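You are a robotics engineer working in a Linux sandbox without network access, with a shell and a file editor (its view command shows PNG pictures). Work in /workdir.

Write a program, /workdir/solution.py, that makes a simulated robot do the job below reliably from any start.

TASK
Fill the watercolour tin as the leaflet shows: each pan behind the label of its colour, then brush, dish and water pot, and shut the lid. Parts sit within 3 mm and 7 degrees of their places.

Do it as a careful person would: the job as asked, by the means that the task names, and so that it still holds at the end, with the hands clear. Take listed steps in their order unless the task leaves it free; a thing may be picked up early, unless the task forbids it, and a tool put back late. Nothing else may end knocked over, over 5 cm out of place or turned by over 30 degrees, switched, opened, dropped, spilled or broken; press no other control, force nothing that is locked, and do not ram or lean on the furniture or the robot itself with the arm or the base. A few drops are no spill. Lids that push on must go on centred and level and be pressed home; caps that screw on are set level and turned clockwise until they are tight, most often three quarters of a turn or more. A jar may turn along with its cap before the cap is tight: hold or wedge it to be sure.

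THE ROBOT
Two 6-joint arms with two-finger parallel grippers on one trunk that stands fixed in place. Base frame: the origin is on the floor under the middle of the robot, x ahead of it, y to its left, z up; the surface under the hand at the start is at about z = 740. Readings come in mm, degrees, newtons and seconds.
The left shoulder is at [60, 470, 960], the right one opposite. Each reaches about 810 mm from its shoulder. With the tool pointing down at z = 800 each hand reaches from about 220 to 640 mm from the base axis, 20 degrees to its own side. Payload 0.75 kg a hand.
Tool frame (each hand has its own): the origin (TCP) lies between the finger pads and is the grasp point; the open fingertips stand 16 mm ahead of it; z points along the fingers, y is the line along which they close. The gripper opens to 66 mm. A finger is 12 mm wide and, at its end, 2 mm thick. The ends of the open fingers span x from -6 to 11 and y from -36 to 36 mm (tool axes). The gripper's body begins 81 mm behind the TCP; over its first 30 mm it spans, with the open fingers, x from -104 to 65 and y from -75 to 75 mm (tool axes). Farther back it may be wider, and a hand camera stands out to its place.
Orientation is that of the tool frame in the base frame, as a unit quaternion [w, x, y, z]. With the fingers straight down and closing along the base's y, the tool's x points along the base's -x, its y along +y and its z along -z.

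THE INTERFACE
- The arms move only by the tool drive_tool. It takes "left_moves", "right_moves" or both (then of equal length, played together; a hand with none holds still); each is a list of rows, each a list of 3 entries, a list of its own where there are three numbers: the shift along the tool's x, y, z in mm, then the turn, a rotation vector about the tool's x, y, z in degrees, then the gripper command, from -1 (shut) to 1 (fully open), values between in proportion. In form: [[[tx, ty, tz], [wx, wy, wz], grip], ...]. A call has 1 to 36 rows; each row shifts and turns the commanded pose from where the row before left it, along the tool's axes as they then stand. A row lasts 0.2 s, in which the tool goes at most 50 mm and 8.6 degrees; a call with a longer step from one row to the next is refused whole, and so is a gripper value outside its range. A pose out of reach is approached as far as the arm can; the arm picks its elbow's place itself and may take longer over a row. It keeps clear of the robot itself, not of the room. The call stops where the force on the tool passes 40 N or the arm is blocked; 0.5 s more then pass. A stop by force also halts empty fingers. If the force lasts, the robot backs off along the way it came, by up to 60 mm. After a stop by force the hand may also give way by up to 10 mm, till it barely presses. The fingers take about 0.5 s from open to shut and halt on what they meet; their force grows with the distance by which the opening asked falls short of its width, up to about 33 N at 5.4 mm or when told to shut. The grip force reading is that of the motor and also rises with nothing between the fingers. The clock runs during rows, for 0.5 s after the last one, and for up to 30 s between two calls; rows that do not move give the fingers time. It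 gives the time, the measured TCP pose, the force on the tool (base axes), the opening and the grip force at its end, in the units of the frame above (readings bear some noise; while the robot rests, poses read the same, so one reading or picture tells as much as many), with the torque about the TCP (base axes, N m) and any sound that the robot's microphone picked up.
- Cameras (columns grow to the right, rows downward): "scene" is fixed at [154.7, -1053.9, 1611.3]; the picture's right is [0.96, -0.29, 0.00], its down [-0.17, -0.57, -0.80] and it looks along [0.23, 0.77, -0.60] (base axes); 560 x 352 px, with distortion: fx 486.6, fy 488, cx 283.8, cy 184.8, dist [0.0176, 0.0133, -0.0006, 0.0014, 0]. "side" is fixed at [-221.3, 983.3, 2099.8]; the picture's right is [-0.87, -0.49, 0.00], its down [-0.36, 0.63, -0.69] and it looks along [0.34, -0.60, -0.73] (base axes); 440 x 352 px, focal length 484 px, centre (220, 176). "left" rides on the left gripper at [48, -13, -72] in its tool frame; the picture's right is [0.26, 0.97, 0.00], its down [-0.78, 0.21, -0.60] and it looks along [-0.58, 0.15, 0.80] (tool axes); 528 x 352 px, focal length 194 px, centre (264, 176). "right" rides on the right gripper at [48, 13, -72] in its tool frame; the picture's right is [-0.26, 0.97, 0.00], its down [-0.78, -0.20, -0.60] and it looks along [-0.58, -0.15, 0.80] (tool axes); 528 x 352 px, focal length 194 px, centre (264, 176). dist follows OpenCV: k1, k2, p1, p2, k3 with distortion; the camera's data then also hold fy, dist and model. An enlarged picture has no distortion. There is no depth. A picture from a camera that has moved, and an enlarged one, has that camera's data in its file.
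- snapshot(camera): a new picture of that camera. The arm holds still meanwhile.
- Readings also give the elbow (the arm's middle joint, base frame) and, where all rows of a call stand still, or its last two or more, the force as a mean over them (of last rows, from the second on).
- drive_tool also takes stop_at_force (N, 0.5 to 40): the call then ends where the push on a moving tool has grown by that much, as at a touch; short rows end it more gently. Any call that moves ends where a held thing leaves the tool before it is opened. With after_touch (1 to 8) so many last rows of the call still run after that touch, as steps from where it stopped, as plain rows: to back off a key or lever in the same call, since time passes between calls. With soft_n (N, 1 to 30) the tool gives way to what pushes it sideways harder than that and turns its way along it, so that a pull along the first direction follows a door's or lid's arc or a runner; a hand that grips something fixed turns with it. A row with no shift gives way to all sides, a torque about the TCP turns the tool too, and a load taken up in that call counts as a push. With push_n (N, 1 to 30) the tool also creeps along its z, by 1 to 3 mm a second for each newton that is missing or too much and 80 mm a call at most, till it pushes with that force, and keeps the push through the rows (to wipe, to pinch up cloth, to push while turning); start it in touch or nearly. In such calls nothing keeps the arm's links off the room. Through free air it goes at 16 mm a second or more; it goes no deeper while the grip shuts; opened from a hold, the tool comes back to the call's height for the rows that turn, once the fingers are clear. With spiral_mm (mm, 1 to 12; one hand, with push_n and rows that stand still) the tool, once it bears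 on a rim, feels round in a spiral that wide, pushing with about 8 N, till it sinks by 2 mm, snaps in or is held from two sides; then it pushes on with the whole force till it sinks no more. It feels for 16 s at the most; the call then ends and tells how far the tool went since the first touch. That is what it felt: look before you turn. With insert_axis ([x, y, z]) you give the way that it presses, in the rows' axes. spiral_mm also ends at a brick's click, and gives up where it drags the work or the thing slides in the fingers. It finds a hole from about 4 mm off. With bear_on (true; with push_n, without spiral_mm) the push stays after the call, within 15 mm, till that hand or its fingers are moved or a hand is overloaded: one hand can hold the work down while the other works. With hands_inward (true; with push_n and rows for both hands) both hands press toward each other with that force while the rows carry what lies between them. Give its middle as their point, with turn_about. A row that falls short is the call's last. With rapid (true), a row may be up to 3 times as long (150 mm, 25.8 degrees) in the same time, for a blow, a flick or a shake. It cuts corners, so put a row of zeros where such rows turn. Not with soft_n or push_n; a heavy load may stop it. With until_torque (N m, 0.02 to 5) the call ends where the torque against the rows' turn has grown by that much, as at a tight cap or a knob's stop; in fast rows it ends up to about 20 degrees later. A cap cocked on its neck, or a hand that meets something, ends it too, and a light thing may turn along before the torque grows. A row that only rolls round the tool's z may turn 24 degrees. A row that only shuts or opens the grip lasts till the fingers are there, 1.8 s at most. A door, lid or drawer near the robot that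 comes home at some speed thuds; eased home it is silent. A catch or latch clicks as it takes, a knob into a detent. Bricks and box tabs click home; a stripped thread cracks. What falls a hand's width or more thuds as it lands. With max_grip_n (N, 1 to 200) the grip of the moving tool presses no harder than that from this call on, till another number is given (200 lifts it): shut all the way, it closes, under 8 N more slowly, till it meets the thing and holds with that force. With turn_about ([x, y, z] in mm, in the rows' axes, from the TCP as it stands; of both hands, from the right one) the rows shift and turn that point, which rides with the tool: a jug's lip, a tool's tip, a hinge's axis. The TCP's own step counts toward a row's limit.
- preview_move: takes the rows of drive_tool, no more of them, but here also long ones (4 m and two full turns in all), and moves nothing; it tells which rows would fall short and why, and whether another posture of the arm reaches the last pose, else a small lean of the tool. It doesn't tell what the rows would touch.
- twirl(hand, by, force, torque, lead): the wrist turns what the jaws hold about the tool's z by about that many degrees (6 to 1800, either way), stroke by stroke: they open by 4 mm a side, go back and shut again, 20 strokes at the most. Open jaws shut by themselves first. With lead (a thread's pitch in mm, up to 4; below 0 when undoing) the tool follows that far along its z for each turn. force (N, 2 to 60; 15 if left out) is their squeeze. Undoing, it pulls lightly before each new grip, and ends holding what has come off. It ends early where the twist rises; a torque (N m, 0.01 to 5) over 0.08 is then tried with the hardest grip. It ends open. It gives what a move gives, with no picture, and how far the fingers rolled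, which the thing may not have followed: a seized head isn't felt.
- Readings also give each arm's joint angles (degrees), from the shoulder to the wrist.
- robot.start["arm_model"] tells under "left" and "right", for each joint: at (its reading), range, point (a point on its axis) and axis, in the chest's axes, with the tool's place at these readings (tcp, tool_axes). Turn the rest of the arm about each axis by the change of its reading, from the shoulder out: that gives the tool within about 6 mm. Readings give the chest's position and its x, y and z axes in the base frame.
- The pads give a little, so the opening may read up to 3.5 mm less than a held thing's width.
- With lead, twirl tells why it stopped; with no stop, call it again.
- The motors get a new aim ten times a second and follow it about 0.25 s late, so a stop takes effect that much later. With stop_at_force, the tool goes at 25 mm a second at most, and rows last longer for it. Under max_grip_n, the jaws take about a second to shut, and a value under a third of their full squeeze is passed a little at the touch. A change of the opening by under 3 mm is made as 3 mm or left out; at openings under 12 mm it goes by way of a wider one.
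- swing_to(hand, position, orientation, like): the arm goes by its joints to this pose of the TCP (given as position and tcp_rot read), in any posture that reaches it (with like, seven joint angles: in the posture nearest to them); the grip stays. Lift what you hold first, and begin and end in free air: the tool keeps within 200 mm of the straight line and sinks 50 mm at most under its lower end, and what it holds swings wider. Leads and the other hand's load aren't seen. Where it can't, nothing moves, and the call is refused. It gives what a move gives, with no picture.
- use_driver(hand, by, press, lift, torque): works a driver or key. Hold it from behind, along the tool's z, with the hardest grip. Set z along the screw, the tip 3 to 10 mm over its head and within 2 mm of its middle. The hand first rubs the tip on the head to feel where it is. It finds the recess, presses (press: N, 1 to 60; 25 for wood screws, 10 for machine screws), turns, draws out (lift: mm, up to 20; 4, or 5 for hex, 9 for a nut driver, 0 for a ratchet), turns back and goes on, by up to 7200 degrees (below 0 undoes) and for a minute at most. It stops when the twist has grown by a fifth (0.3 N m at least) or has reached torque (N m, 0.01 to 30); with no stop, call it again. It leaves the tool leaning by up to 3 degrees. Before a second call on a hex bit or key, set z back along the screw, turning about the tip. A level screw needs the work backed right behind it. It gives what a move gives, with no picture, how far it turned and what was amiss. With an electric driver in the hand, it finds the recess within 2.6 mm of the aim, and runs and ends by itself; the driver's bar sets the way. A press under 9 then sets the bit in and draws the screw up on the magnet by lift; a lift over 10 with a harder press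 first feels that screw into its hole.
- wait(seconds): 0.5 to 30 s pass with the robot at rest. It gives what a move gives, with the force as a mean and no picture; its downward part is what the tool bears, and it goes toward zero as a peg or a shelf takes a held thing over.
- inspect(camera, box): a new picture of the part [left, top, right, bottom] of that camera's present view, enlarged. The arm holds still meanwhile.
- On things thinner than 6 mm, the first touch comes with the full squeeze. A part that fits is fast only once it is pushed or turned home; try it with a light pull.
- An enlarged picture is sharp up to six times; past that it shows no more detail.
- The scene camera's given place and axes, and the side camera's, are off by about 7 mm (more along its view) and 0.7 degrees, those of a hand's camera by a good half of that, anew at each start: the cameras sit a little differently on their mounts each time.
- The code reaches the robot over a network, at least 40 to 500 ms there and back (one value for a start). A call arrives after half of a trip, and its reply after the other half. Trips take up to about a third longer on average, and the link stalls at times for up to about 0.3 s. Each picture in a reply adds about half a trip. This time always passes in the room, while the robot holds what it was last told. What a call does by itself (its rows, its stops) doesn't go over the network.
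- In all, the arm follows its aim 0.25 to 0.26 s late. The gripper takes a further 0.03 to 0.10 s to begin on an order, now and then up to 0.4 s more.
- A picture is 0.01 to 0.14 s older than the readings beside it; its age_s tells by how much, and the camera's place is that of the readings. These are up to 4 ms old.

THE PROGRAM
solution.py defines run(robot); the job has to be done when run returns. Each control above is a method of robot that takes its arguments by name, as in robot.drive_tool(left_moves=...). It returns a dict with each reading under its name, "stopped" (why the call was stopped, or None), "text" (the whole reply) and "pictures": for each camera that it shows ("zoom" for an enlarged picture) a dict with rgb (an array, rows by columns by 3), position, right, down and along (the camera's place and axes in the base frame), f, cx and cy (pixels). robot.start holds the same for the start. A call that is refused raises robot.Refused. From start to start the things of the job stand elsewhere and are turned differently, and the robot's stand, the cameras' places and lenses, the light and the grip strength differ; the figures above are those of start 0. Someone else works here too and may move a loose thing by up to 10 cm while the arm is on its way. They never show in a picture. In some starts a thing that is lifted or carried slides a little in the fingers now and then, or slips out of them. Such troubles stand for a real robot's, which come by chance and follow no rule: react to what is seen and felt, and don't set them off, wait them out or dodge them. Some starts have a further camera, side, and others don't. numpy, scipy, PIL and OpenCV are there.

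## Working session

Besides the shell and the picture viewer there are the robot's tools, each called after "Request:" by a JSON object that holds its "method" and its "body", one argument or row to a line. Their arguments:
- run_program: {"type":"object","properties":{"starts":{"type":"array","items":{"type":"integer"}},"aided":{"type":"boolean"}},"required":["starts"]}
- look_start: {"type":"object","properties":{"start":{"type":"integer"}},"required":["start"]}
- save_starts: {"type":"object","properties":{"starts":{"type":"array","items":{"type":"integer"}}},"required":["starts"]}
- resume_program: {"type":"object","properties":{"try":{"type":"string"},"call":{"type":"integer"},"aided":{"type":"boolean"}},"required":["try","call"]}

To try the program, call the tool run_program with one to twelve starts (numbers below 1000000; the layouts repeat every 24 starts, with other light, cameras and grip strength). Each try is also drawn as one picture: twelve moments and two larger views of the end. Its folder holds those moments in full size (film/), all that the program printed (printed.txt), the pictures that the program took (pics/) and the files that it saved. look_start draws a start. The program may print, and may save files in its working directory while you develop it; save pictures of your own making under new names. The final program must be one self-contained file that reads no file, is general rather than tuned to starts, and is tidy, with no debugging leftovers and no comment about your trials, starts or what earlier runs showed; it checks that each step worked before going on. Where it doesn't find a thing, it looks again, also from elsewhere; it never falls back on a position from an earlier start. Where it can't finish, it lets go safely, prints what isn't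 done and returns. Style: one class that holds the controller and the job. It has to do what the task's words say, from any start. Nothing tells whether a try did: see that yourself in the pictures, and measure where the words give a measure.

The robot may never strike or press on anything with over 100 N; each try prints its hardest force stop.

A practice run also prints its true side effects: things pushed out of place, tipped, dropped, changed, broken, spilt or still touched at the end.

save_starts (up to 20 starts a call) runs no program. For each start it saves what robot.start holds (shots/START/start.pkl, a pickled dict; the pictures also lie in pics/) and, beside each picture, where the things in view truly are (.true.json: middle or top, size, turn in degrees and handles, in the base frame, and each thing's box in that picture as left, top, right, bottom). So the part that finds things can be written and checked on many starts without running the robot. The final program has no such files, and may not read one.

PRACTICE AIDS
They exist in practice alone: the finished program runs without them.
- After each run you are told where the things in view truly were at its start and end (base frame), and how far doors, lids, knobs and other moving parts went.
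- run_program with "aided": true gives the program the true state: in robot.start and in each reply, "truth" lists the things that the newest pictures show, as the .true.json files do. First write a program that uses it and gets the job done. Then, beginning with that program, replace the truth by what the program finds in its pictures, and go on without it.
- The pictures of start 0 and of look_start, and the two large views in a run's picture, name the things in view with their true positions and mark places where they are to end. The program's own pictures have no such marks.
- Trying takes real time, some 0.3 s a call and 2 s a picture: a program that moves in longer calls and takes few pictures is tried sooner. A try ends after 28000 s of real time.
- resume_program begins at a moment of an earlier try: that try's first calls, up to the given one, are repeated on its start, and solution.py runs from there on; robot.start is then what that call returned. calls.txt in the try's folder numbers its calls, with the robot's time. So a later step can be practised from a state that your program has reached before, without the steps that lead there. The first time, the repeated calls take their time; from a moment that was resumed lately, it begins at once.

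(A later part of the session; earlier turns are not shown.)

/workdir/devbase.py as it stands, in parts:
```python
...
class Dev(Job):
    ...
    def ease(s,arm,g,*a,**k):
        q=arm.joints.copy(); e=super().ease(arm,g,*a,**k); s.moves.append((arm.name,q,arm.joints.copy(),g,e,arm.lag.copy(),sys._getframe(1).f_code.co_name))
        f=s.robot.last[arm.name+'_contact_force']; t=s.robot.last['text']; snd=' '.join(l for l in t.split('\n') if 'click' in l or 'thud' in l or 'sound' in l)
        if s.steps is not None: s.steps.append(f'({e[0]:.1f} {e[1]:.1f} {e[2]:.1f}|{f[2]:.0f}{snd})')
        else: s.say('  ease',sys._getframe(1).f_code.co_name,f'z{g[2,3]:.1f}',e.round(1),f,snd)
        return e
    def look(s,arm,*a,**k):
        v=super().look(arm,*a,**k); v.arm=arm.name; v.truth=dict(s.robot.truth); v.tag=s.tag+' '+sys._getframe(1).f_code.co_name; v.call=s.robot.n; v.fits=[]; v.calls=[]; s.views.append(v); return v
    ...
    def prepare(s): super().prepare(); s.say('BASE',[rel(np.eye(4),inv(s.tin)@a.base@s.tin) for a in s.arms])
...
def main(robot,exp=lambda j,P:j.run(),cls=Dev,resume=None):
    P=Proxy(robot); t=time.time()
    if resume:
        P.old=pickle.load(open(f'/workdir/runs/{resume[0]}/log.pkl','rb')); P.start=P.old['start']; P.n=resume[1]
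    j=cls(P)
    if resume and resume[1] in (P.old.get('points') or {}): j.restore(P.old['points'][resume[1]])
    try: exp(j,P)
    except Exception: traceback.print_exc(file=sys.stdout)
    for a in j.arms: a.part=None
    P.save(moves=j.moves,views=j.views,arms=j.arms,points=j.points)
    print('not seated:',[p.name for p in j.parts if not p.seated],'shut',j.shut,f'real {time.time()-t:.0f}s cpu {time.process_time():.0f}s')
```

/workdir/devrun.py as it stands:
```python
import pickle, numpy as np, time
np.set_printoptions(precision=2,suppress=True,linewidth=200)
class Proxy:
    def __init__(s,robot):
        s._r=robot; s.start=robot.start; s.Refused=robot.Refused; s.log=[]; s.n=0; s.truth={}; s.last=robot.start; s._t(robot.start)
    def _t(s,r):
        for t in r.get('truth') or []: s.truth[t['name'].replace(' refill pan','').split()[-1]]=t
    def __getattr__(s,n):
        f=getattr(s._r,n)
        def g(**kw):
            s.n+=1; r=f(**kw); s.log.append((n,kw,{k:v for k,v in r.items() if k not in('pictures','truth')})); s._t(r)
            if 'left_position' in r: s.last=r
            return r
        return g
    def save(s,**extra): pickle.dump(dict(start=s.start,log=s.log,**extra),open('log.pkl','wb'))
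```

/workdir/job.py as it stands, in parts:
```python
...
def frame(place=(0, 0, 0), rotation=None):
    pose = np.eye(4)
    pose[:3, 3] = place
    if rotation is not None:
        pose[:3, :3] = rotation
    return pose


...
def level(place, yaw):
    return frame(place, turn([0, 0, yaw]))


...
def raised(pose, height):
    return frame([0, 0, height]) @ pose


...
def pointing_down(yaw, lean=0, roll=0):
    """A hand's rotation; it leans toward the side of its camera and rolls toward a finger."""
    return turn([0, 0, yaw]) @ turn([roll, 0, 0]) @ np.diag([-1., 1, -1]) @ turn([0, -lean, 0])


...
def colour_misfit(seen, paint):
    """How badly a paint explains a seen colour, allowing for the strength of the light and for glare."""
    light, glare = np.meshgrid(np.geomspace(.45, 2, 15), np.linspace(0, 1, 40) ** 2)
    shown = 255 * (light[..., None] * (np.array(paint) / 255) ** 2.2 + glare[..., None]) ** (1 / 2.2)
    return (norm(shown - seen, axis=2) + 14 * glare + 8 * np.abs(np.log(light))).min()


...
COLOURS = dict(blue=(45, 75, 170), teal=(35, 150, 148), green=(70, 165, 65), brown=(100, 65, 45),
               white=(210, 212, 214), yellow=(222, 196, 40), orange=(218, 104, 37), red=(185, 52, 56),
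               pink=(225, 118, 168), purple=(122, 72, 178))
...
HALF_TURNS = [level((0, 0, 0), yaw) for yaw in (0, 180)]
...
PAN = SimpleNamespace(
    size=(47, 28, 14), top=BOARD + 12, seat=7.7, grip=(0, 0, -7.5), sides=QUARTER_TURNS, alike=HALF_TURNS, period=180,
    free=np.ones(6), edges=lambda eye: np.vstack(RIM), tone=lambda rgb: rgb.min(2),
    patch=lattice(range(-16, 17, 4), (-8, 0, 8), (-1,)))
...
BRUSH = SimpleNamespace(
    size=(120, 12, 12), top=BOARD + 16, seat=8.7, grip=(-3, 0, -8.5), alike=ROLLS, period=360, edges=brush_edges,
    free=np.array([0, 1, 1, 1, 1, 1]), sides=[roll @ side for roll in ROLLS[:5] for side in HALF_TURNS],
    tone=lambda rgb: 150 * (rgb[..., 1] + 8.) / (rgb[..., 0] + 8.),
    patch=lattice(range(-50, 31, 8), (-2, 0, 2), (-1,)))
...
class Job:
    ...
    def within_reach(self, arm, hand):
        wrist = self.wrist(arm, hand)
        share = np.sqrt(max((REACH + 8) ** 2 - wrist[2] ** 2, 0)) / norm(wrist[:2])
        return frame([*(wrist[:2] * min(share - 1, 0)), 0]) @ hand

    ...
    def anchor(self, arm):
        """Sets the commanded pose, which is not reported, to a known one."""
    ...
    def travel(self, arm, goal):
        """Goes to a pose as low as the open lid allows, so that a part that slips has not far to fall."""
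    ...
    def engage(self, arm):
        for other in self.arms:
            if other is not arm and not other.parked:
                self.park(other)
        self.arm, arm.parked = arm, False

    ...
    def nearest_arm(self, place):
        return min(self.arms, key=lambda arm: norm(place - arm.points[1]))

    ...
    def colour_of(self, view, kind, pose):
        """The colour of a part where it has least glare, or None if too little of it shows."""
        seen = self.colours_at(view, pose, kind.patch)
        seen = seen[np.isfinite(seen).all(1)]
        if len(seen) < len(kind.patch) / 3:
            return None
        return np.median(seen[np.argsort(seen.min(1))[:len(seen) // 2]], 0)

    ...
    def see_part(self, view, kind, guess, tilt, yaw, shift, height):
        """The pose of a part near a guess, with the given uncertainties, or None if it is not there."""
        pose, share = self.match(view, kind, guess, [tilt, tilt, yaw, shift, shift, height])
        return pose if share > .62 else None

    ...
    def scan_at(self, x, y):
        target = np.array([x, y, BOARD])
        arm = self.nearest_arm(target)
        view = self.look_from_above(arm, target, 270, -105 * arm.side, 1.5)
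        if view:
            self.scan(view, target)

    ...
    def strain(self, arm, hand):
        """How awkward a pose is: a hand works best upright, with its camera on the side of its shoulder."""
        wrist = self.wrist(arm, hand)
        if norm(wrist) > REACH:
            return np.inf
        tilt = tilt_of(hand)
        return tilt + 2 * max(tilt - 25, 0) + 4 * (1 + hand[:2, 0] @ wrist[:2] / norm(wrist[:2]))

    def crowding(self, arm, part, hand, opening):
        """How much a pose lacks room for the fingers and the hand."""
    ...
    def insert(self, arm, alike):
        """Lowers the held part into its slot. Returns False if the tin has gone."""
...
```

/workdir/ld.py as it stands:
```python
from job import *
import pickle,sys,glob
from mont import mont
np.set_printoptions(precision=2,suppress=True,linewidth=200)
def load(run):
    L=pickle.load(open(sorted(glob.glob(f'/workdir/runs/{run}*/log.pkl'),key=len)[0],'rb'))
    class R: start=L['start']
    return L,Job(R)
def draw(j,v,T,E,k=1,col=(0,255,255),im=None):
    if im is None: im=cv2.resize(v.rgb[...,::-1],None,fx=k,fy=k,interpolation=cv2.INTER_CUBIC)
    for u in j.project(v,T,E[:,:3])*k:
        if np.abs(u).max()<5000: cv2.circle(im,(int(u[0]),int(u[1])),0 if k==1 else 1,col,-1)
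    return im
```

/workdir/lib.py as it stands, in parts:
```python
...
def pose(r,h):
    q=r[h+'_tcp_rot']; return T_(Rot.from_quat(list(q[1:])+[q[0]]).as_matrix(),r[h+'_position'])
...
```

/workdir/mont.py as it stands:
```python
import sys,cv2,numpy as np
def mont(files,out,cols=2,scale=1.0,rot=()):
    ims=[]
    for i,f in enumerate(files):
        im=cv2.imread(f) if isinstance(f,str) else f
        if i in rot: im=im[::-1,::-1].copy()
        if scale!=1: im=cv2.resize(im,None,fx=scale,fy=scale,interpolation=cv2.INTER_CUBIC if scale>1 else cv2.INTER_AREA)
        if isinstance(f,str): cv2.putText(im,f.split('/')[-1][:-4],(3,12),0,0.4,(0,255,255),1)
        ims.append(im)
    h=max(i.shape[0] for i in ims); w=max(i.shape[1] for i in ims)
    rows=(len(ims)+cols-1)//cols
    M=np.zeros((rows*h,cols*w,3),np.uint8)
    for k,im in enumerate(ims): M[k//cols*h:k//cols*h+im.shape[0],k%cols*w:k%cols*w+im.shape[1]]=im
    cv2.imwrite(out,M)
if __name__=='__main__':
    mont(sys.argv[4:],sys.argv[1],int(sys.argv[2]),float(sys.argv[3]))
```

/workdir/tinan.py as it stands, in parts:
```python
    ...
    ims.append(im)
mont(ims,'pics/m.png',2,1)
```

Request:
{"method": "run_program", "body": {
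  "starts": [4,5,6,8],
  "aided": true
}}

```text
start 4: the program ran to its end; ended at 964 s after 591 calls; force stops 0; side effects: none; picture: runs/031_start4/film.png
truly, at the start (base frame, mm): watercolour tin middle [435.0, -159.0, 747.0], turned -88.0 degrees; teal refill pan middle [317.0, 168.0, 756.0], turned -55.0 degrees; red refill pan middle [312.0, 84.0, 756.0], turned -103.0 degrees; white refill pan middle [392.0, 152.0, 756.0], turned -103.0 degrees; yellow refill pan middle [373.0, 70.0, 756.0], turned -103.0 degrees; brown refill pan middle [452.0, 137.0, 756.0], turned -103.0 degrees; pink refill pan middle [433.0, 56.0, 756.0], turned -103.0 degrees; blue refill pan middle [527.0, 131.0, 756.0], turned -53.0 degrees; orange refill pan middle [493.0, 42.0, 756.0], turned -103.0 degrees; green refill pan middle [391.0, -366.0, 756.0], turned -93.0 degrees; purple refill pan middle [386.0, -449.0, 756.0], turned -93.0 degrees; travel brush middle [574.0, -412.0, 760.0], turned -2.0 degrees; small blue dish middle [479.0, -370.0, 756.0], turned -93.0 degrees; little water pot middle [461.0, -438.0, 758.0], turned -100.0 degrees; pan board middle [412.0, 104.0, 744.0], turned -103.0 degrees; brush board middle [481.0, -412.0, 749.0], turned -93.0 degrees
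truly, at the end (base frame, mm): watercolour tin middle [437.0, -158.0, 747.0], turned -88.0 degrees; teal refill pan middle [434.0, -107.0, 751.0], turned 92.0 degrees; red refill pan middle [391.0, -159.0, 751.0], turned -88.0 degrees; white refill pan middle [440.0, -259.0, 751.0], turned 92.0 degrees; yellow refill pan middle [387.0, -58.0, 751.0], turned -88.0 degrees; brown refill pan middle [438.0, -208.0, 751.0], turned 92.0 degrees; pink refill pan middle [393.0, -210.0, 751.0], turned -88.0 degrees; blue refill pan middle [432.0, -56.0, 751.0], turned -88.0 degrees; orange refill pan middle [389.0, -109.0, 751.0], turned -88.0 degrees; green refill pan middle [436.0, -158.0, 751.0], turned -88.0 degrees; purple refill pan middle [395.0, -261.0, 751.0], turned -88.0 degrees; travel brush middle [487.0, -95.0, 753.0], turned 2.0 degrees; small blue dish middle [491.0, -197.0, 751.0], turned -88.0 degrees; little water pot middle [493.0, -254.0, 753.0], turned -98.0 degrees; folded yellow t-shirt middle [431.0, 411.0, 792.0], turned -90.0 degrees; folded yellow t-shirt middle [437.0, 405.0, 771.0], turned -89.0 degrees
truly, parts that move: watercolour tin lid turns from 0 (shut) to 135 (open) degrees: 135 at the start, 135 to 135 on the way, 135 at the end
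lid: the tin has moved
lid: the tin has moved
lid: the tin has moved
lid: the tin has moved
lid: the tin has moved
lid: the tin has moved
lid: the tin has moved
lid: the tin has moved
lid: the tin has moved
lid: the tin has moved
Not done: lid not shut.
not seated: [] shut False real 426s cpu 68s

start 5: the program ran to its end; ended at 1170 s after 454 calls; force stops 0; side effects: none; picture: runs/031_start5/film.png
truly, at the start (base frame, mm): watercolour tin middle [496.0, -10.0, 747.0], turned -85.0 degrees; teal refill pan middle [314.0, 281.0, 756.0], turned -77.0 degrees; red refill pan middle [334.0, 199.0, 756.0], turned -77.0 degrees; white refill pan middle [365.0, 312.0, 756.0], turned 3.0 degrees; yellow refill pan middle [394.0, 214.0, 756.0], turned -77.0 degrees; brown refill pan middle [435.0, 310.0, 756.0], turned -77.0 degrees; pink refill pan middle [454.0, 228.0, 756.0], turned -77.0 degrees; blue refill pan middle [495.0, 324.0, 756.0], turned -77.0 degrees; orange refill pan middle [515.0, 243.0, 756.0], turned -77.0 degrees; green refill pan middle [354.0, -222.0, 756.0], turned -176.0 degrees; purple refill pan middle [371.0, -321.0, 756.0], turned -90.0 degrees; travel brush middle [557.0, -273.0, 760.0], turned 1.0 degrees; small blue dish middle [458.0, -237.0, 756.0], turned -90.0 degrees; little water pot middle [459.0, -321.0, 758.0], turned -90.0 degrees; pan board middle [415.0, 262.0, 744.0], turned -77.0 degrees; brush board middle [464.0, -279.0, 749.0], turned -90.0 degrees
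truly, at the end (base frame, mm): watercolour tin middle [496.0, -11.0, 747.0], turned -85.0 degrees; teal refill pan middle [490.0, 40.0, 751.0], turned -85.0 degrees; red refill pan middle [334.0, 199.0, 756.0], turned -77.0 degrees; white refill pan middle [365.0, 312.0, 756.0], turned 3.0 degrees; yellow refill pan middle [394.0, 214.0, 756.0], turned -77.0 degrees; brown refill pan middle [435.0, 310.0, 756.0], turned -77.0 degrees; pink refill pan middle [454.0, 228.0, 756.0], turned -77.0 degrees; blue refill pan middle [487.0, 90.0, 751.0], turned -85.0 degrees; orange refill pan middle [515.0, 243.0, 756.0], turned -77.0 degrees; green refill pan middle [354.0, -222.0, 756.0], turned -176.0 degrees; purple refill pan middle [371.0, -321.0, 756.0], turned -90.0 degrees; travel brush middle [557.0, -273.0, 760.0], turned 1.0 degrees; small blue dish middle [458.0, -237.0, 756.0], turned -90.0 degrees; little water pot middle [459.0, -321.0, 758.0], turned -90.0 degrees; folded yellow t-shirt middle [431.0, 561.0, 792.0], turned -90.0 degrees; folded yellow t-shirt middle [437.0, 555.0, 771.0], turned -89.0 degrees
truly, parts that move: watercolour tin lid turns from 0 (shut) to 135 (open) degrees: 135 at the start, 135 to 135 on the way, 135 at the end
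green: the pan that was taken for it has another colour
green: the pan that was taken for it has another colour
green: the pan that was taken for it has another colour
green: the pan that was taken for it has another colour
green: the pan that was taken for it has another colour
green: the pan that was taken for it has another colour
green: the pan that was taken for it has another colour
green: the pan that was taken for it has another colour
green: the pan that was taken for it has another colour
green: the pan that was taken for it has another colour
green: the pan that was taken for it has another colour
green: the pan that was taken for it has another colour
green: the pan that was taken for it has another colour
green: the pan that was taken for it has another colour
green: the pan that was taken for it has another colour
green: the pan that was taken for it has another colour
green: the pan that was taken for it has another colour
green: the pan that was taken for it has another colour
green: the pan that was taken for it has another colour
green: the pan that was taken for it has another colour
green: the pan that was taken for it has another colour
green: the pan that was taken for it has another colour
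green: the pan that was taken for it has another colour
green: the pan that was taken for it has another colour
green: the pan that was taken for it has another colour
green: the pan that was taken for it has another colour
green: the pan that was taken for it has another colour
green: the pan that was taken for it has another colour
green: the pan that was taken for it has another colour
green: the pan that was taken for it has another colour
Not done: green not in its place, brown not in its place, white not in its place, yellow not in its place, orange not in its place, red not in its place, pink not in its place, purple not in its place, brush not in its place, dish not in its place, pot not in its place, lid not shut.
not seated: ['green', 'brown', 'white', 'yellow', 'orange', 'red', 'pink', 'purple', 'brush', 'dish', 'pot'] shut False real 515s cpu 184s

start 6: the program ran to its end; ended at 3731 s after 1697 calls; force stops 0; side effects: none; picture: runs/031_start6/film.png
truly, at the start (base frame, mm): watercolour tin middle [485.0, 0.0, 747.0], turned -105.0 degrees; teal refill pan middle [317.0, 314.0, 756.0], turned -90.0 degrees; red refill pan middle [318.0, 230.0, 756.0], turned -90.0 degrees; white refill pan middle [379.0, 314.0, 756.0], turned -90.0 degrees; yellow refill pan middle [380.0, 230.0, 756.0], turned -90.0 degrees; brown refill pan middle [441.0, 314.0, 756.0], turned -90.0 degrees; pink refill pan middle [442.0, 230.0, 756.0], turned -90.0 degrees; blue refill pan middle [503.0, 314.0, 756.0], turned -90.0 degrees; orange refill pan middle [500.0, 214.0, 756.0], turned 132.0 degrees; green refill pan middle [351.0, -228.0, 756.0], turned -86.0 degrees; purple refill pan middle [356.0, -312.0, 756.0], turned -86.0 degrees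; travel brush middle [539.0, -254.0, 760.0], turned 5.0 degrees; small blue dish middle [457.0, -240.0, 756.0], turned 157.0 degrees; little water pot middle [444.0, -307.0, 758.0], turned -86.0 degrees; pan board middle [411.0, 272.0, 744.0], turned -90.0 degrees; brush board middle [446.0, -265.0, 749.0], turned -86.0 degrees
truly, at the end (base frame, mm): watercolour tin middle [485.0, 1.0, 747.0], turned -105.0 degrees; teal refill pan middle [497.0, 50.0, 751.0], turned -105.0 degrees; red refill pan middle [440.0, 13.0, 751.0], turned -105.0 degrees; white refill pan middle [457.0, -97.0, 751.0], turned -105.0 degrees; yellow refill pan middle [467.0, 110.0, 751.0], turned -105.0 degrees; brown refill pan middle [471.0, -48.0, 751.0], turned -105.0 degrees; pink refill pan middle [427.0, -36.0, 751.0], turned -105.0 degrees; blue refill pan middle [510.0, 99.0, 751.0], turned -105.0 degrees; orange refill pan middle [453.0, 61.0, 751.0], turned 75.0 degrees; green refill pan middle [484.0, 1.0, 751.0], turned -105.0 degrees; purple refill pan middle [414.0, -85.0, 751.0], turned -105.0 degrees; travel brush middle [549.0, 43.0, 753.0], turned 165.0 degrees; small blue dish middle [457.0, -240.0, 756.0], turned 157.0 degrees; little water pot middle [444.0, -307.0, 758.0], turned -86.0 degrees; folded yellow t-shirt middle [431.0, 561.0, 792.0], turned -90.0 degrees; folded yellow t-shirt middle [437.0, 555.0, 771.0], turned -89.0 degrees
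truly, parts that move: watercolour tin lid turns from 0 (shut) to 135 (open) degrees: 135 at the start, 135 to 135 on the way, 135 at the end
dish: it is not to be seen
dish: it is not to be seen
dish: it is not to be seen
dish: it is not to be seen
dish: it is not to be seen
dish: it is not to be seen
dish: it is not to be seen
dish: it is not to be seen
dish: it is not to be seen
dish: it is not to be seen
dish: it is not to be seen
dish: it is not to be seen
dish: it is not to be seen
dish: it is not to be seen
dish: it is not to be seen
dish: it is not to be seen
dish: it is not to be seen
dish: it is not to be seen
dish: it is not to be seen
dish: it is not to be seen
dish: it is not to be seen
dish: it is not to be seen
dish: it is not to be seen
dish: it is not to be seen
dish: it is not to be seen
dish: it is not to be seen
dish: it is not to be seen
dish: it is not to be seen
dish: it is not to be seen
dish: it is not to be seen
Not done: dish not in its place, pot not in its place, lid not shut.
not seated: ['dish', 'pot'] shut False real 1609s cpu 458s

start 8: the program ran to its end; ended at 867 s after 574 calls; force stops 0; side effects: none; picture: runs/031_start8/film.png
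truly, at the start (base frame, mm): watercolour tin middle [446.0, -154.0, 747.0], turned -84.0 degrees; teal refill pan middle [329.0, 164.0, 756.0], turned -85.0 degrees; red refill pan middle [337.0, 80.0, 756.0], turned -85.0 degrees; white refill pan middle [391.0, 170.0, 756.0], turned -85.0 degrees; yellow refill pan middle [399.0, 86.0, 756.0], turned -85.0 degrees; brown refill pan middle [456.0, 190.0, 756.0], turned 27.0 degrees; pink refill pan middle [461.0, 92.0, 756.0], turned -85.0 degrees; blue refill pan middle [514.0, 182.0, 756.0], turned -85.0 degrees; orange refill pan middle [522.0, 98.0, 756.0], turned -85.0 degrees; green refill pan middle [330.0, -382.0, 756.0], turned -85.0 degrees; purple refill pan middle [338.0, -465.0, 756.0], turned -85.0 degrees; travel brush middle [519.0, -401.0, 760.0], turned 6.0 degrees; small blue dish middle [435.0, -387.0, 756.0], turned 141.0 degrees; little water pot middle [438.0, -468.0, 758.0], turned 139.0 degrees; brush board middle [427.0, -415.0, 749.0], turned -85.0 degrees; pan board middle [426.0, 131.0, 744.0], turned -85.0 degrees
truly, at the end (base frame, mm): watercolour tin middle [447.0, -154.0, 747.0], turned -84.0 degrees; teal refill pan middle [441.0, -103.0, 751.0], turned 97.0 degrees; red refill pan middle [402.0, -158.0, 751.0], turned -84.0 degrees; white refill pan middle [457.0, -255.0, 751.0], turned 96.0 degrees; yellow refill pan middle [390.0, -58.0, 751.0], turned -84.0 degrees; brown refill pan middle [452.0, -204.0, 751.0], turned 96.0 degrees; pink refill pan middle [461.0, 92.0, 756.0], turned -85.0 degrees; blue refill pan middle [435.0, -53.0, 751.0], turned -84.0 degrees; orange refill pan middle [396.0, -108.0, 751.0], turned -84.0 degrees; green refill pan middle [446.0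, -153.0, 751.0], turned -84.0 degrees; purple refill pan middle [338.0, -465.0, 756.0], turned -85.0 degrees; travel brush middle [519.0, -401.0, 760.0], turned 6.0 degrees; small blue dish middle [435.0, -387.0, 756.0], turned 141.0 degrees; little water pot middle [438.0, -468.0, 758.0], turned 139.0 degrees; folded yellow t-shirt middle [431.0, 411.0, 792.0], turned -90.0 degrees; folded yellow t-shirt middle [437.0, 405.0, 771.0], turned -89.0 degrees
truly, parts that move: watercolour tin lid turns from 0 (shut) to 135 (open) degrees: 135 at the start, 135 to 135 on the way, 135 at the end
pink: the pan that was taken for it has another colour
pink: the pan that was taken for it has another colour
pink: the pan that was taken for it has another colour
pink: the pan that was taken for it has another colour
pink: the pan that was taken for it has another colour
pink: the pan that was taken for it has another colour
pink: the pan that was taken for it has another colour
pink: the pan that was taken for it has another colour
pink: the pan that was taken for it has another colour
pink: the pan that was taken for it has another colour
pink: the pan that was taken for it has another colour
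pink: the pan that was taken for it has another colour
pink: the pan that was taken for it has another colour
pink: the pan that was taken for it has another colour
pink: the pan that was taken for it has another colour
pink: the pan that was taken for it has another colour
pink: the pan that was taken for it has another colour
pink: the pan that was taken for it has another colour
pink: the pan that was taken for it has another colour
pink: the pan that was taken for it has another colour
pink: the pan that was taken for it has another colour
pink: the pan that was taken for it has another colour
pink: the pan that was taken for it has another colour
pink: the pan that was taken for it has another colour
pink: the pan that was taken for it has another colour
pink: the pan that was taken for it has another colour
pink: the pan that was taken for it has another colour
pink: the pan that was taken for it has another colour
pink: the pan that was taken for it has another colour
pink: the pan that was taken for it has another colour
Not done: pink not in its place, purple not in its place, brush not in its place, dish not in its place, pot not in its place, lid not shut.
not seated: ['pink', 'purple', 'brush', 'dish', 'pot'] shut False real 376s cpu 72s
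```

```bash
cd /workdir; for s in 4 5 6 8; do echo == $s; grep -E "BASE|^.{0,20}scan|offsets" runs/031_start$s/trace.txt | head -7 | cut -c1-330; done; echo; grep -A8 -m1 CLOSE runs/031_start4/trace.txt | cut -c1-200; grep -m1 -B8 -A3 TROUBLE runs/031_start5/trace.txt | cut -c1-250;  grep -m1 -B8 -A3 TROUBLE runs/031_start8/trace.txt | cut -c1-250
```

```text
== 4
[14 v5 24s] offsets [-1.1  0.4 -1.1  3.3  2.   0.1] [216.87 200.05 205.25]
[26 v11 46s] offsets [-1.2 -0.1 -0.3  4.5 -0.8 -2.5] [214.08 194.25 195.23]
[33 v14 63s] scan green:395,-369,87/15 purple:390,-454,87/5 brush:578,-418,-93/7 dish:484,-374,87/9 pot:465,-444,0/1
[35 v15 70s] scan green:395,-369,87/15 purple:387,-453,87/6 brush:578,-418,-93/7 dish:484,-374,87/9 pot:465,-444,0/1
[38 v16 80s] scan blue:532,126,126/6 teal:321,163,126/10 green:395,-369,87/15 brown:457,132,78/7 white:396,146,78/6 yellow:376,63,78/8 orange:499,35,78/7 red:315,78,78/10 pink:437,49,78/7 purple:387,-453,87/6 brush:578,-418,-93/7 dish:484,-374,87/9 pot:465,-444,0/1
[40 v17 85s] scan blue:530,125,126/7 teal:321,163,126/10 green:395,-369,87/15 brown:455,132,78/7 white:393,146,78/6 yellow:376,63,78/8 orange:499,35,78/7 red:315,78,78/10 pink:435,48,78/7 purple:387,-453,87/6 brush:578,-418,-93/7 dish:484,-374,87/9 pot:465,-444,0/1
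[40 v17 85s] BASE ['[ 0. -0.  0.] [-0. -0. -0.]', '[ 6.9  2.5 -0. ] [-0.   0.   0.4]']
== 5
[14 v5 23s] offsets [ 0.8  0.2 -0.2 -2.6  0.4 -0.5] [251.9  238.79 229.13]
[26 v11 47s] offsets [ 1.2 -0.2  0.8 -3.8 -1.5 -2.6] [236.34 220.03 206.24]
[33 v14 64s] scan green:354,-213,3/17 purple:370,-313,90/10 brush:554,-269,-90/8 dish:459,-229,90/23 pot:458,-314,0/6
[35 v15 72s] scan green:354,-213,3/17 purple:368,-313,90/6 brush:554,-269,-90/8 dish:459,-229,90/23 pot:458,-314,0/6
[38 v16 83s] scan blue:496,324,102/3 teal:314,283,102/7 green:354,-213,3/17 brown:435,311,102/4 white:365,313,3/7 yellow:393,214,102/6 orange:515,242,102/5 red:332,200,102/6 pink:454,228,102/9 purple:368,-313,90/6 brush:554,-269,-90/8 dish:459,-229,90/23 pot:458,-314,0/6
[40 v17 88s] scan blue:497,325,102/3 teal:314,283,102/7 green:354,-213,3/17 brown:439,312,102/4 white:365,314,3/7 yellow:393,214,102/6 orange:515,242,102/5 red:332,200,102/6 pink:454,228,102/9 purple:368,-313,90/6 brush:554,-269,-90/8 dish:459,-229,90/23 pot:458,-314,0/6
[40 v17 88s] BASE ['[0. 0. 0.] [-0.  0. -0.]', '[-6.6  4.5 -0. ] [ 0.  -0.  -0.8]']
== 6
[14 v5 20s] offsets [-1.1  0.  -0.1  3.3 -0.5 -0.9] [205.89 182.85 171.82]
[26 v11 42s] offsets [-1.4  0.6 -1.4  4.6  2.3 -3.1] [181.21 159.11 149.67]
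[33 v14 58s] scan teal:356,-236,93/15 purple:363,-321,93/13 brush:544,-259,-84/12 pot:451,-314,0/7
[35 v15 65s] scan teal:356,-236,93/15 purple:362,-320,96/9 brush:544,-259,-84/12 pot:451,-314,0/7
[38 v16 76s] scan blue:507,308,90/4 teal:317,305,90/11 brown:443,307,90/3 white:380,306,90/6 yellow:382,220,90/3 orange:505,206,135/12 red:319,219,90/5 pink:445,222,90/10 purple:362,-320,96/9 brush:544,-259,-84/12 pot:451,-314,0/7
[40 v17 81s] scan blue:503,307,90/4 teal:317,305,90/11 brown:444,306,90/3 white:378,305,90/7 yellow:382,220,90/3 orange:501,206,132/12 red:319,219,90/5 pink:442,221,90/10 purple:362,-320,96/9 brush:544,-259,-84/12 pot:451,-314,0/7
[40 v17 81s] BASE ['[0. 0. 0.] [-0. -0.  0.]', '[ 9.3 -1.  -0. ] [0.  0.  1.3]']
== 8
[14 v5 22s] offsets [ 0.7  0.   0.3 -2.  -0.2  1.7] [248.39 238.87 234.52]
[26 v11 43s] offsets [-0.1  0.4 -0.6  0.4 -0.2  2.4] [254.81 252.77 244.25]
[33 v14 59s] scan green:329,-379,96/14 purple:337,-464,96/7 brush:516,-402,-84/4 dish:435,-386,141/7 pot:436,-467,0/2
[35 v15 66s] scan green:329,-379,96/14 purple:337,-465,96/9 brush:516,-402,-84/4 dish:435,-386,141/7 pot:436,-467,0/2
[38 v16 76s] scan blue:517,180,96/8 teal:330,163,96/15 green:329,-379,96/14 brown:459,189,27/6 white:393,169,96/20 yellow:400,84,96/16 orange:525,96,96/8 red:338,78,96/7 pink:463,90,96/17 purple:337,-465,96/9 brush:516,-402,-84/4 dish:435,-386,141/7 pot:436,-467,0/2
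[40 v17 80s] scan blue:516,181,96/10 teal:330,163,96/15 green:329,-379,96/14 brown:457,190,27/6 white:390,170,96/20 yellow:400,84,96/16 orange:523,96,96/8 red:338,78,96/7 pink:461,91,96/17 purple:337,-465,96/9 brush:516,-402,-84/4 dish:435,-386,141/7 pot:436,-467,0/2
[40 v17 80s] BASE ['[ 0. -0.  0.] [-0.  0.  0.]', '[-0.7  4.7 -0. ] [ 0. -0. -1.]']

[530 v173 813s] CLOSE
[532 v174 817s]   face False (38, 0.3064516129032258) 0.4s
[532 v174 817s]   tin survey_tin OK 342 0.72 0.19 [ 0.3  3.2 -0.3] [0.5 0.4 0.6] z748.9 tilt0.5
[532 v174 817s] SURVEY right [ 439.8 -162.4  749. ] -87.6 lid 135 TRUE [437.0, -158.0, 747.0] -88.0 135.0
[532 v174 817s] RAISE
[534 v175 823s]   tin raise_lid FAIL 102 0.5 0.11  z750.4 tilt0.1
[534 v175 823s] TROUBLE the tin has moved 65.6
[536 v175 828s] CLOSE
[538 v176 832s]   face False (43, 0.344) 0.5s
[88 v32 162s]   lower 1.3 (1.0 -1.4 2.9|2) (-0.2 -0.2 -1.7|2) (-0.1 0.1 -0.1|1) (-0.5 0.6 0.0|2) (-0.3 0.3 1.5|2) (-0.2 0.2 3.8|8) (-0.1 0.1 4.8|9)
[92 v33 168s]   tin verify OK 485 0.98 0.32 [0.4 0.4 0.3] [-0.  -0.2 -0. ] z750.5 tilt0.6
[92 v33 168s]   part verify 128 1.0 0.35 [-0.  -0.1 -0.1] [ 0.  -0.3  0. ] z758.4
[92 v33 168s]  HOME teal [-0.  -0.1 -0.1] [ 0.  -0.3  0. ] TRUE [490.0, 40.0, 751.0] tilt 0 off [-0.4  0.3] dyaw 0.0 tin [496.0, -11.0] -85.0
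[92 v33 168s] INSTALL green
[92 v33 168s]  plan 0 52.7 ('right', 30, 180) True 0.1s
[92 v33 168s]  plan 36 36.2 ('right', 0, 180) False 0.1s
[95 v34 177s]   part confirm 128 1.0 0.39 [ 0.4 -2.2  2.1] [-0.   0.   0.4] z763.1
[95 v34 177s] TROUBLE the pan that was taken for it has another colour 40.0
[97 v34 180s] INSTALL green
[100 v35 188s] scan brown:435,311,102/4 white:365,313,3/7 yellow:394,214,102/8 orange:514,242,102/5 red:332,200,102/5 pink:454,228,102/9 purple:368,-313,90/6 brush:554,-269,-90/8 dish:459,-229,90/23 pot:458,-314,0/6
[102 v36 193s] scan brown:436,312,102/4 white:367,315,6/6 yellow:394,214,102/8 orange:515,243,102/5 red:332,200,102/5 pink:454,228,102/9 purple:368,-313,90/6 brush:554,-269,-90/8 dish:459,-229,90/23 pot:458,-314,0/6
[338 v105 499s]   part verify 123 0.96 0.39 [-0.2  0.5  0.4] [0.3 0.1 0. ] z758.3
[338 v105 499s]  HOME red [-0.2  0.5  0.4] [0.3 0.1 0. ] TRUE [402.0, -158.0, 751.0] tilt 0 off [-0.7  1.6] dyaw 0.0 tin [447.0, -154.0] -84.0
[338 v105 499s] INSTALL pink
[338 v105 499s]  plan 0 200 None False 0.0s
[338 v105 499s]  plan 32 43.0 ('left', 0, 0) False 0.0s
[341 v106 508s]   part confirm 128 1.0 0.4 [ 0.4 -2.3  1.8] [ 0.   0.  -1.1] z762.8
[342 v106 511s]   ease fetch z770.3 [ 1.2 -1.9  1. ] [1.5, -0.9, -1.6] 
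[343 v107 511s]   part confirm 128 1.0 0.4 [-0.2 -0.2  0.2] [0. 0. 0.] z763.0
[343 v107 511s] TROUBLE the pan that was taken for it has another colour 39.8
[345 v107 514s] INSTALL pink
[347 v108 516s] scan pink:464,89,96/4 purple:337,-465,96/9 brush:516,-402,-84/4 dish:435,-386,141/7 pot:436,-467,0/2
[347 v108 516s]  plan 0 200 None False 0.0s
```

```bash
cd /workdir && cat > t1.py <<'EOF'
from ld import *
ims=[]
for run,idx in (('031_start4',[175]),('031_start5',[13,34]),('031_start8',[16,106,107]),('031_start6',[13,14,15])):
    L,j=load(run)
    for i in idx:
        v=L['views'][i]; im=v.rgb[...,::-1].copy()
        for p,e in v.fits[-1:]: draw(j,v,p,e,im=im)
        cv2.putText(im,f'{run} {i}',(4,14),0,.5,(0,255,255)); ims.append(im)
        for c in v.calls:
            if c[0]=='part': print(run,i,j.colour_of(v,PAN,c[-1][0]),v.white,{n:round(colour_misfit(j.colour_of(v,PAN,c[-1][0]),p)) for n,p in COLOURS.items()})
mont(ims,'pics/m.png',3,1)
EOF
python3 t1.py
```

```text
031_start5 34 [34.06 76.24 29.14] [251.9  238.79 229.13] {'blue': 99, 'teal': 86, 'green': 51, 'brown': 54, 'white': 185, 'yellow': 141, 'orange': 124, 'red': 109, 'pink': 157, 'purple': 117}
031_start8 106 [171.01  78.97 111.72] [254.81 252.77 244.25] {'blue': 92, 'teal': 104, 'green': 100, 'brown': 49, 'white': 88, 'yellow': 87, 'orange': 46, 'red': 27, 'pink': 20, 'purple': 74}
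031_start8 107 [138.31  62.96  85.52] [254.81 252.77 244.25] {'blue': 89, 'teal': 102, 'green': 95, 'brown': 36, 'white': 112, 'yellow': 95, 'orange': 49, 'red': 23, 'pink': 47, 'purple': 69}
```

View /workdir/pics/m.png

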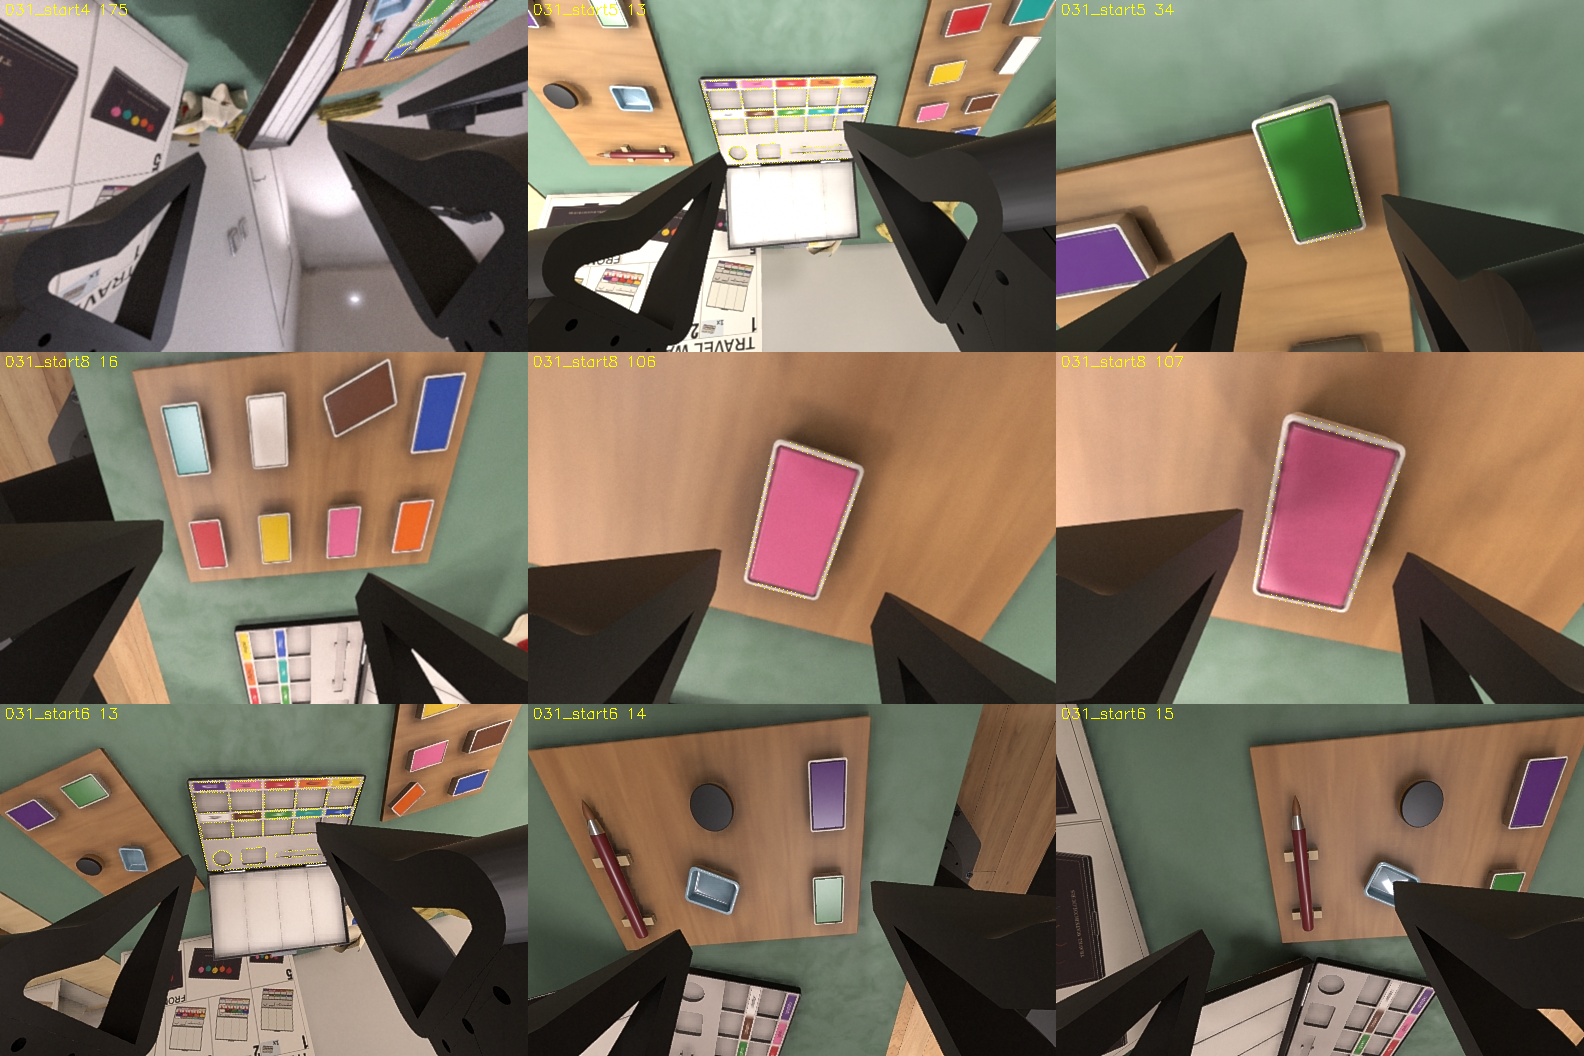

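```bash
cd /workdir && cat > solution.py <<'EOF'
import sys; sys.path.insert(0,'/workdir')
from devbase import *
def exp(j,P):
    for a in j.arms: j.anchor(a)
    j.prepare()
    for x,y in ((450,200),(450,-200)): j.scan_at(x,j.tin[1,3]+y)
    def true(p):
        t=P.truth[p.name]; return level([*t['centre'][:2],p.kind.top],t['yaw']-(90 if p.kind is BRUSH else 0))
    for p in j.parts:
        if p.name in P.truth: p.pose=true(p)
    for p in sorted([p for p in j.parts if p.name in P.truth],key=lambda p:-p.pose[1,3]):
        try:
            j.tag=p.name; p.pose=true(p); arm=j.nearest_arm(p.pose[:3,3]); k=p.kind
            opts=[(j.strain(arm,p.pose@g)+j.crowding(arm,p,p.pose@g,45),n,g) for n,g in enumerate(s@frame([0,0,k.grip[2]],pointing_down(0,l)) for s in HALF_TURNS for l in (0,10,20,30))]
            c,_,g=min(opts)
            if c>200: continue
            j.engage(arm); arm.grip=(k.size[1]+12)/33-1
            j.travel(arm,j.within_reach(arm,raised(p.pose@g,45)))
            for h in (0,1):
                v=j.look(arm,p.pose[:3,3],1.4 if k is BRUSH else 2); v.part=p.name
                v.pose=q=j.see_part(v,k,p.pose,.3,*((6,7,4),(1,1.5,1))[h])
                if q is None: break
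                p.pose=q
                if h==0: j.ease(arm,raised(p.pose@g,15))
        except Trouble as t: print(p.name,t)
def run(robot): main(robot,exp)
EOF
sed -i "s/    print('not seated:',\[p.name for p in j.parts if not p.seated\],'shut',j.shut,f'real/    print(f'real/" devbase.py; tail -2 devbase.py
```

```text
    P.save(moves=j.moves,views=j.views,arms=j.arms,points=j.points)
    print(f'real {time.time()-t:.0f}s cpu {time.process_time():.0f}s')
```

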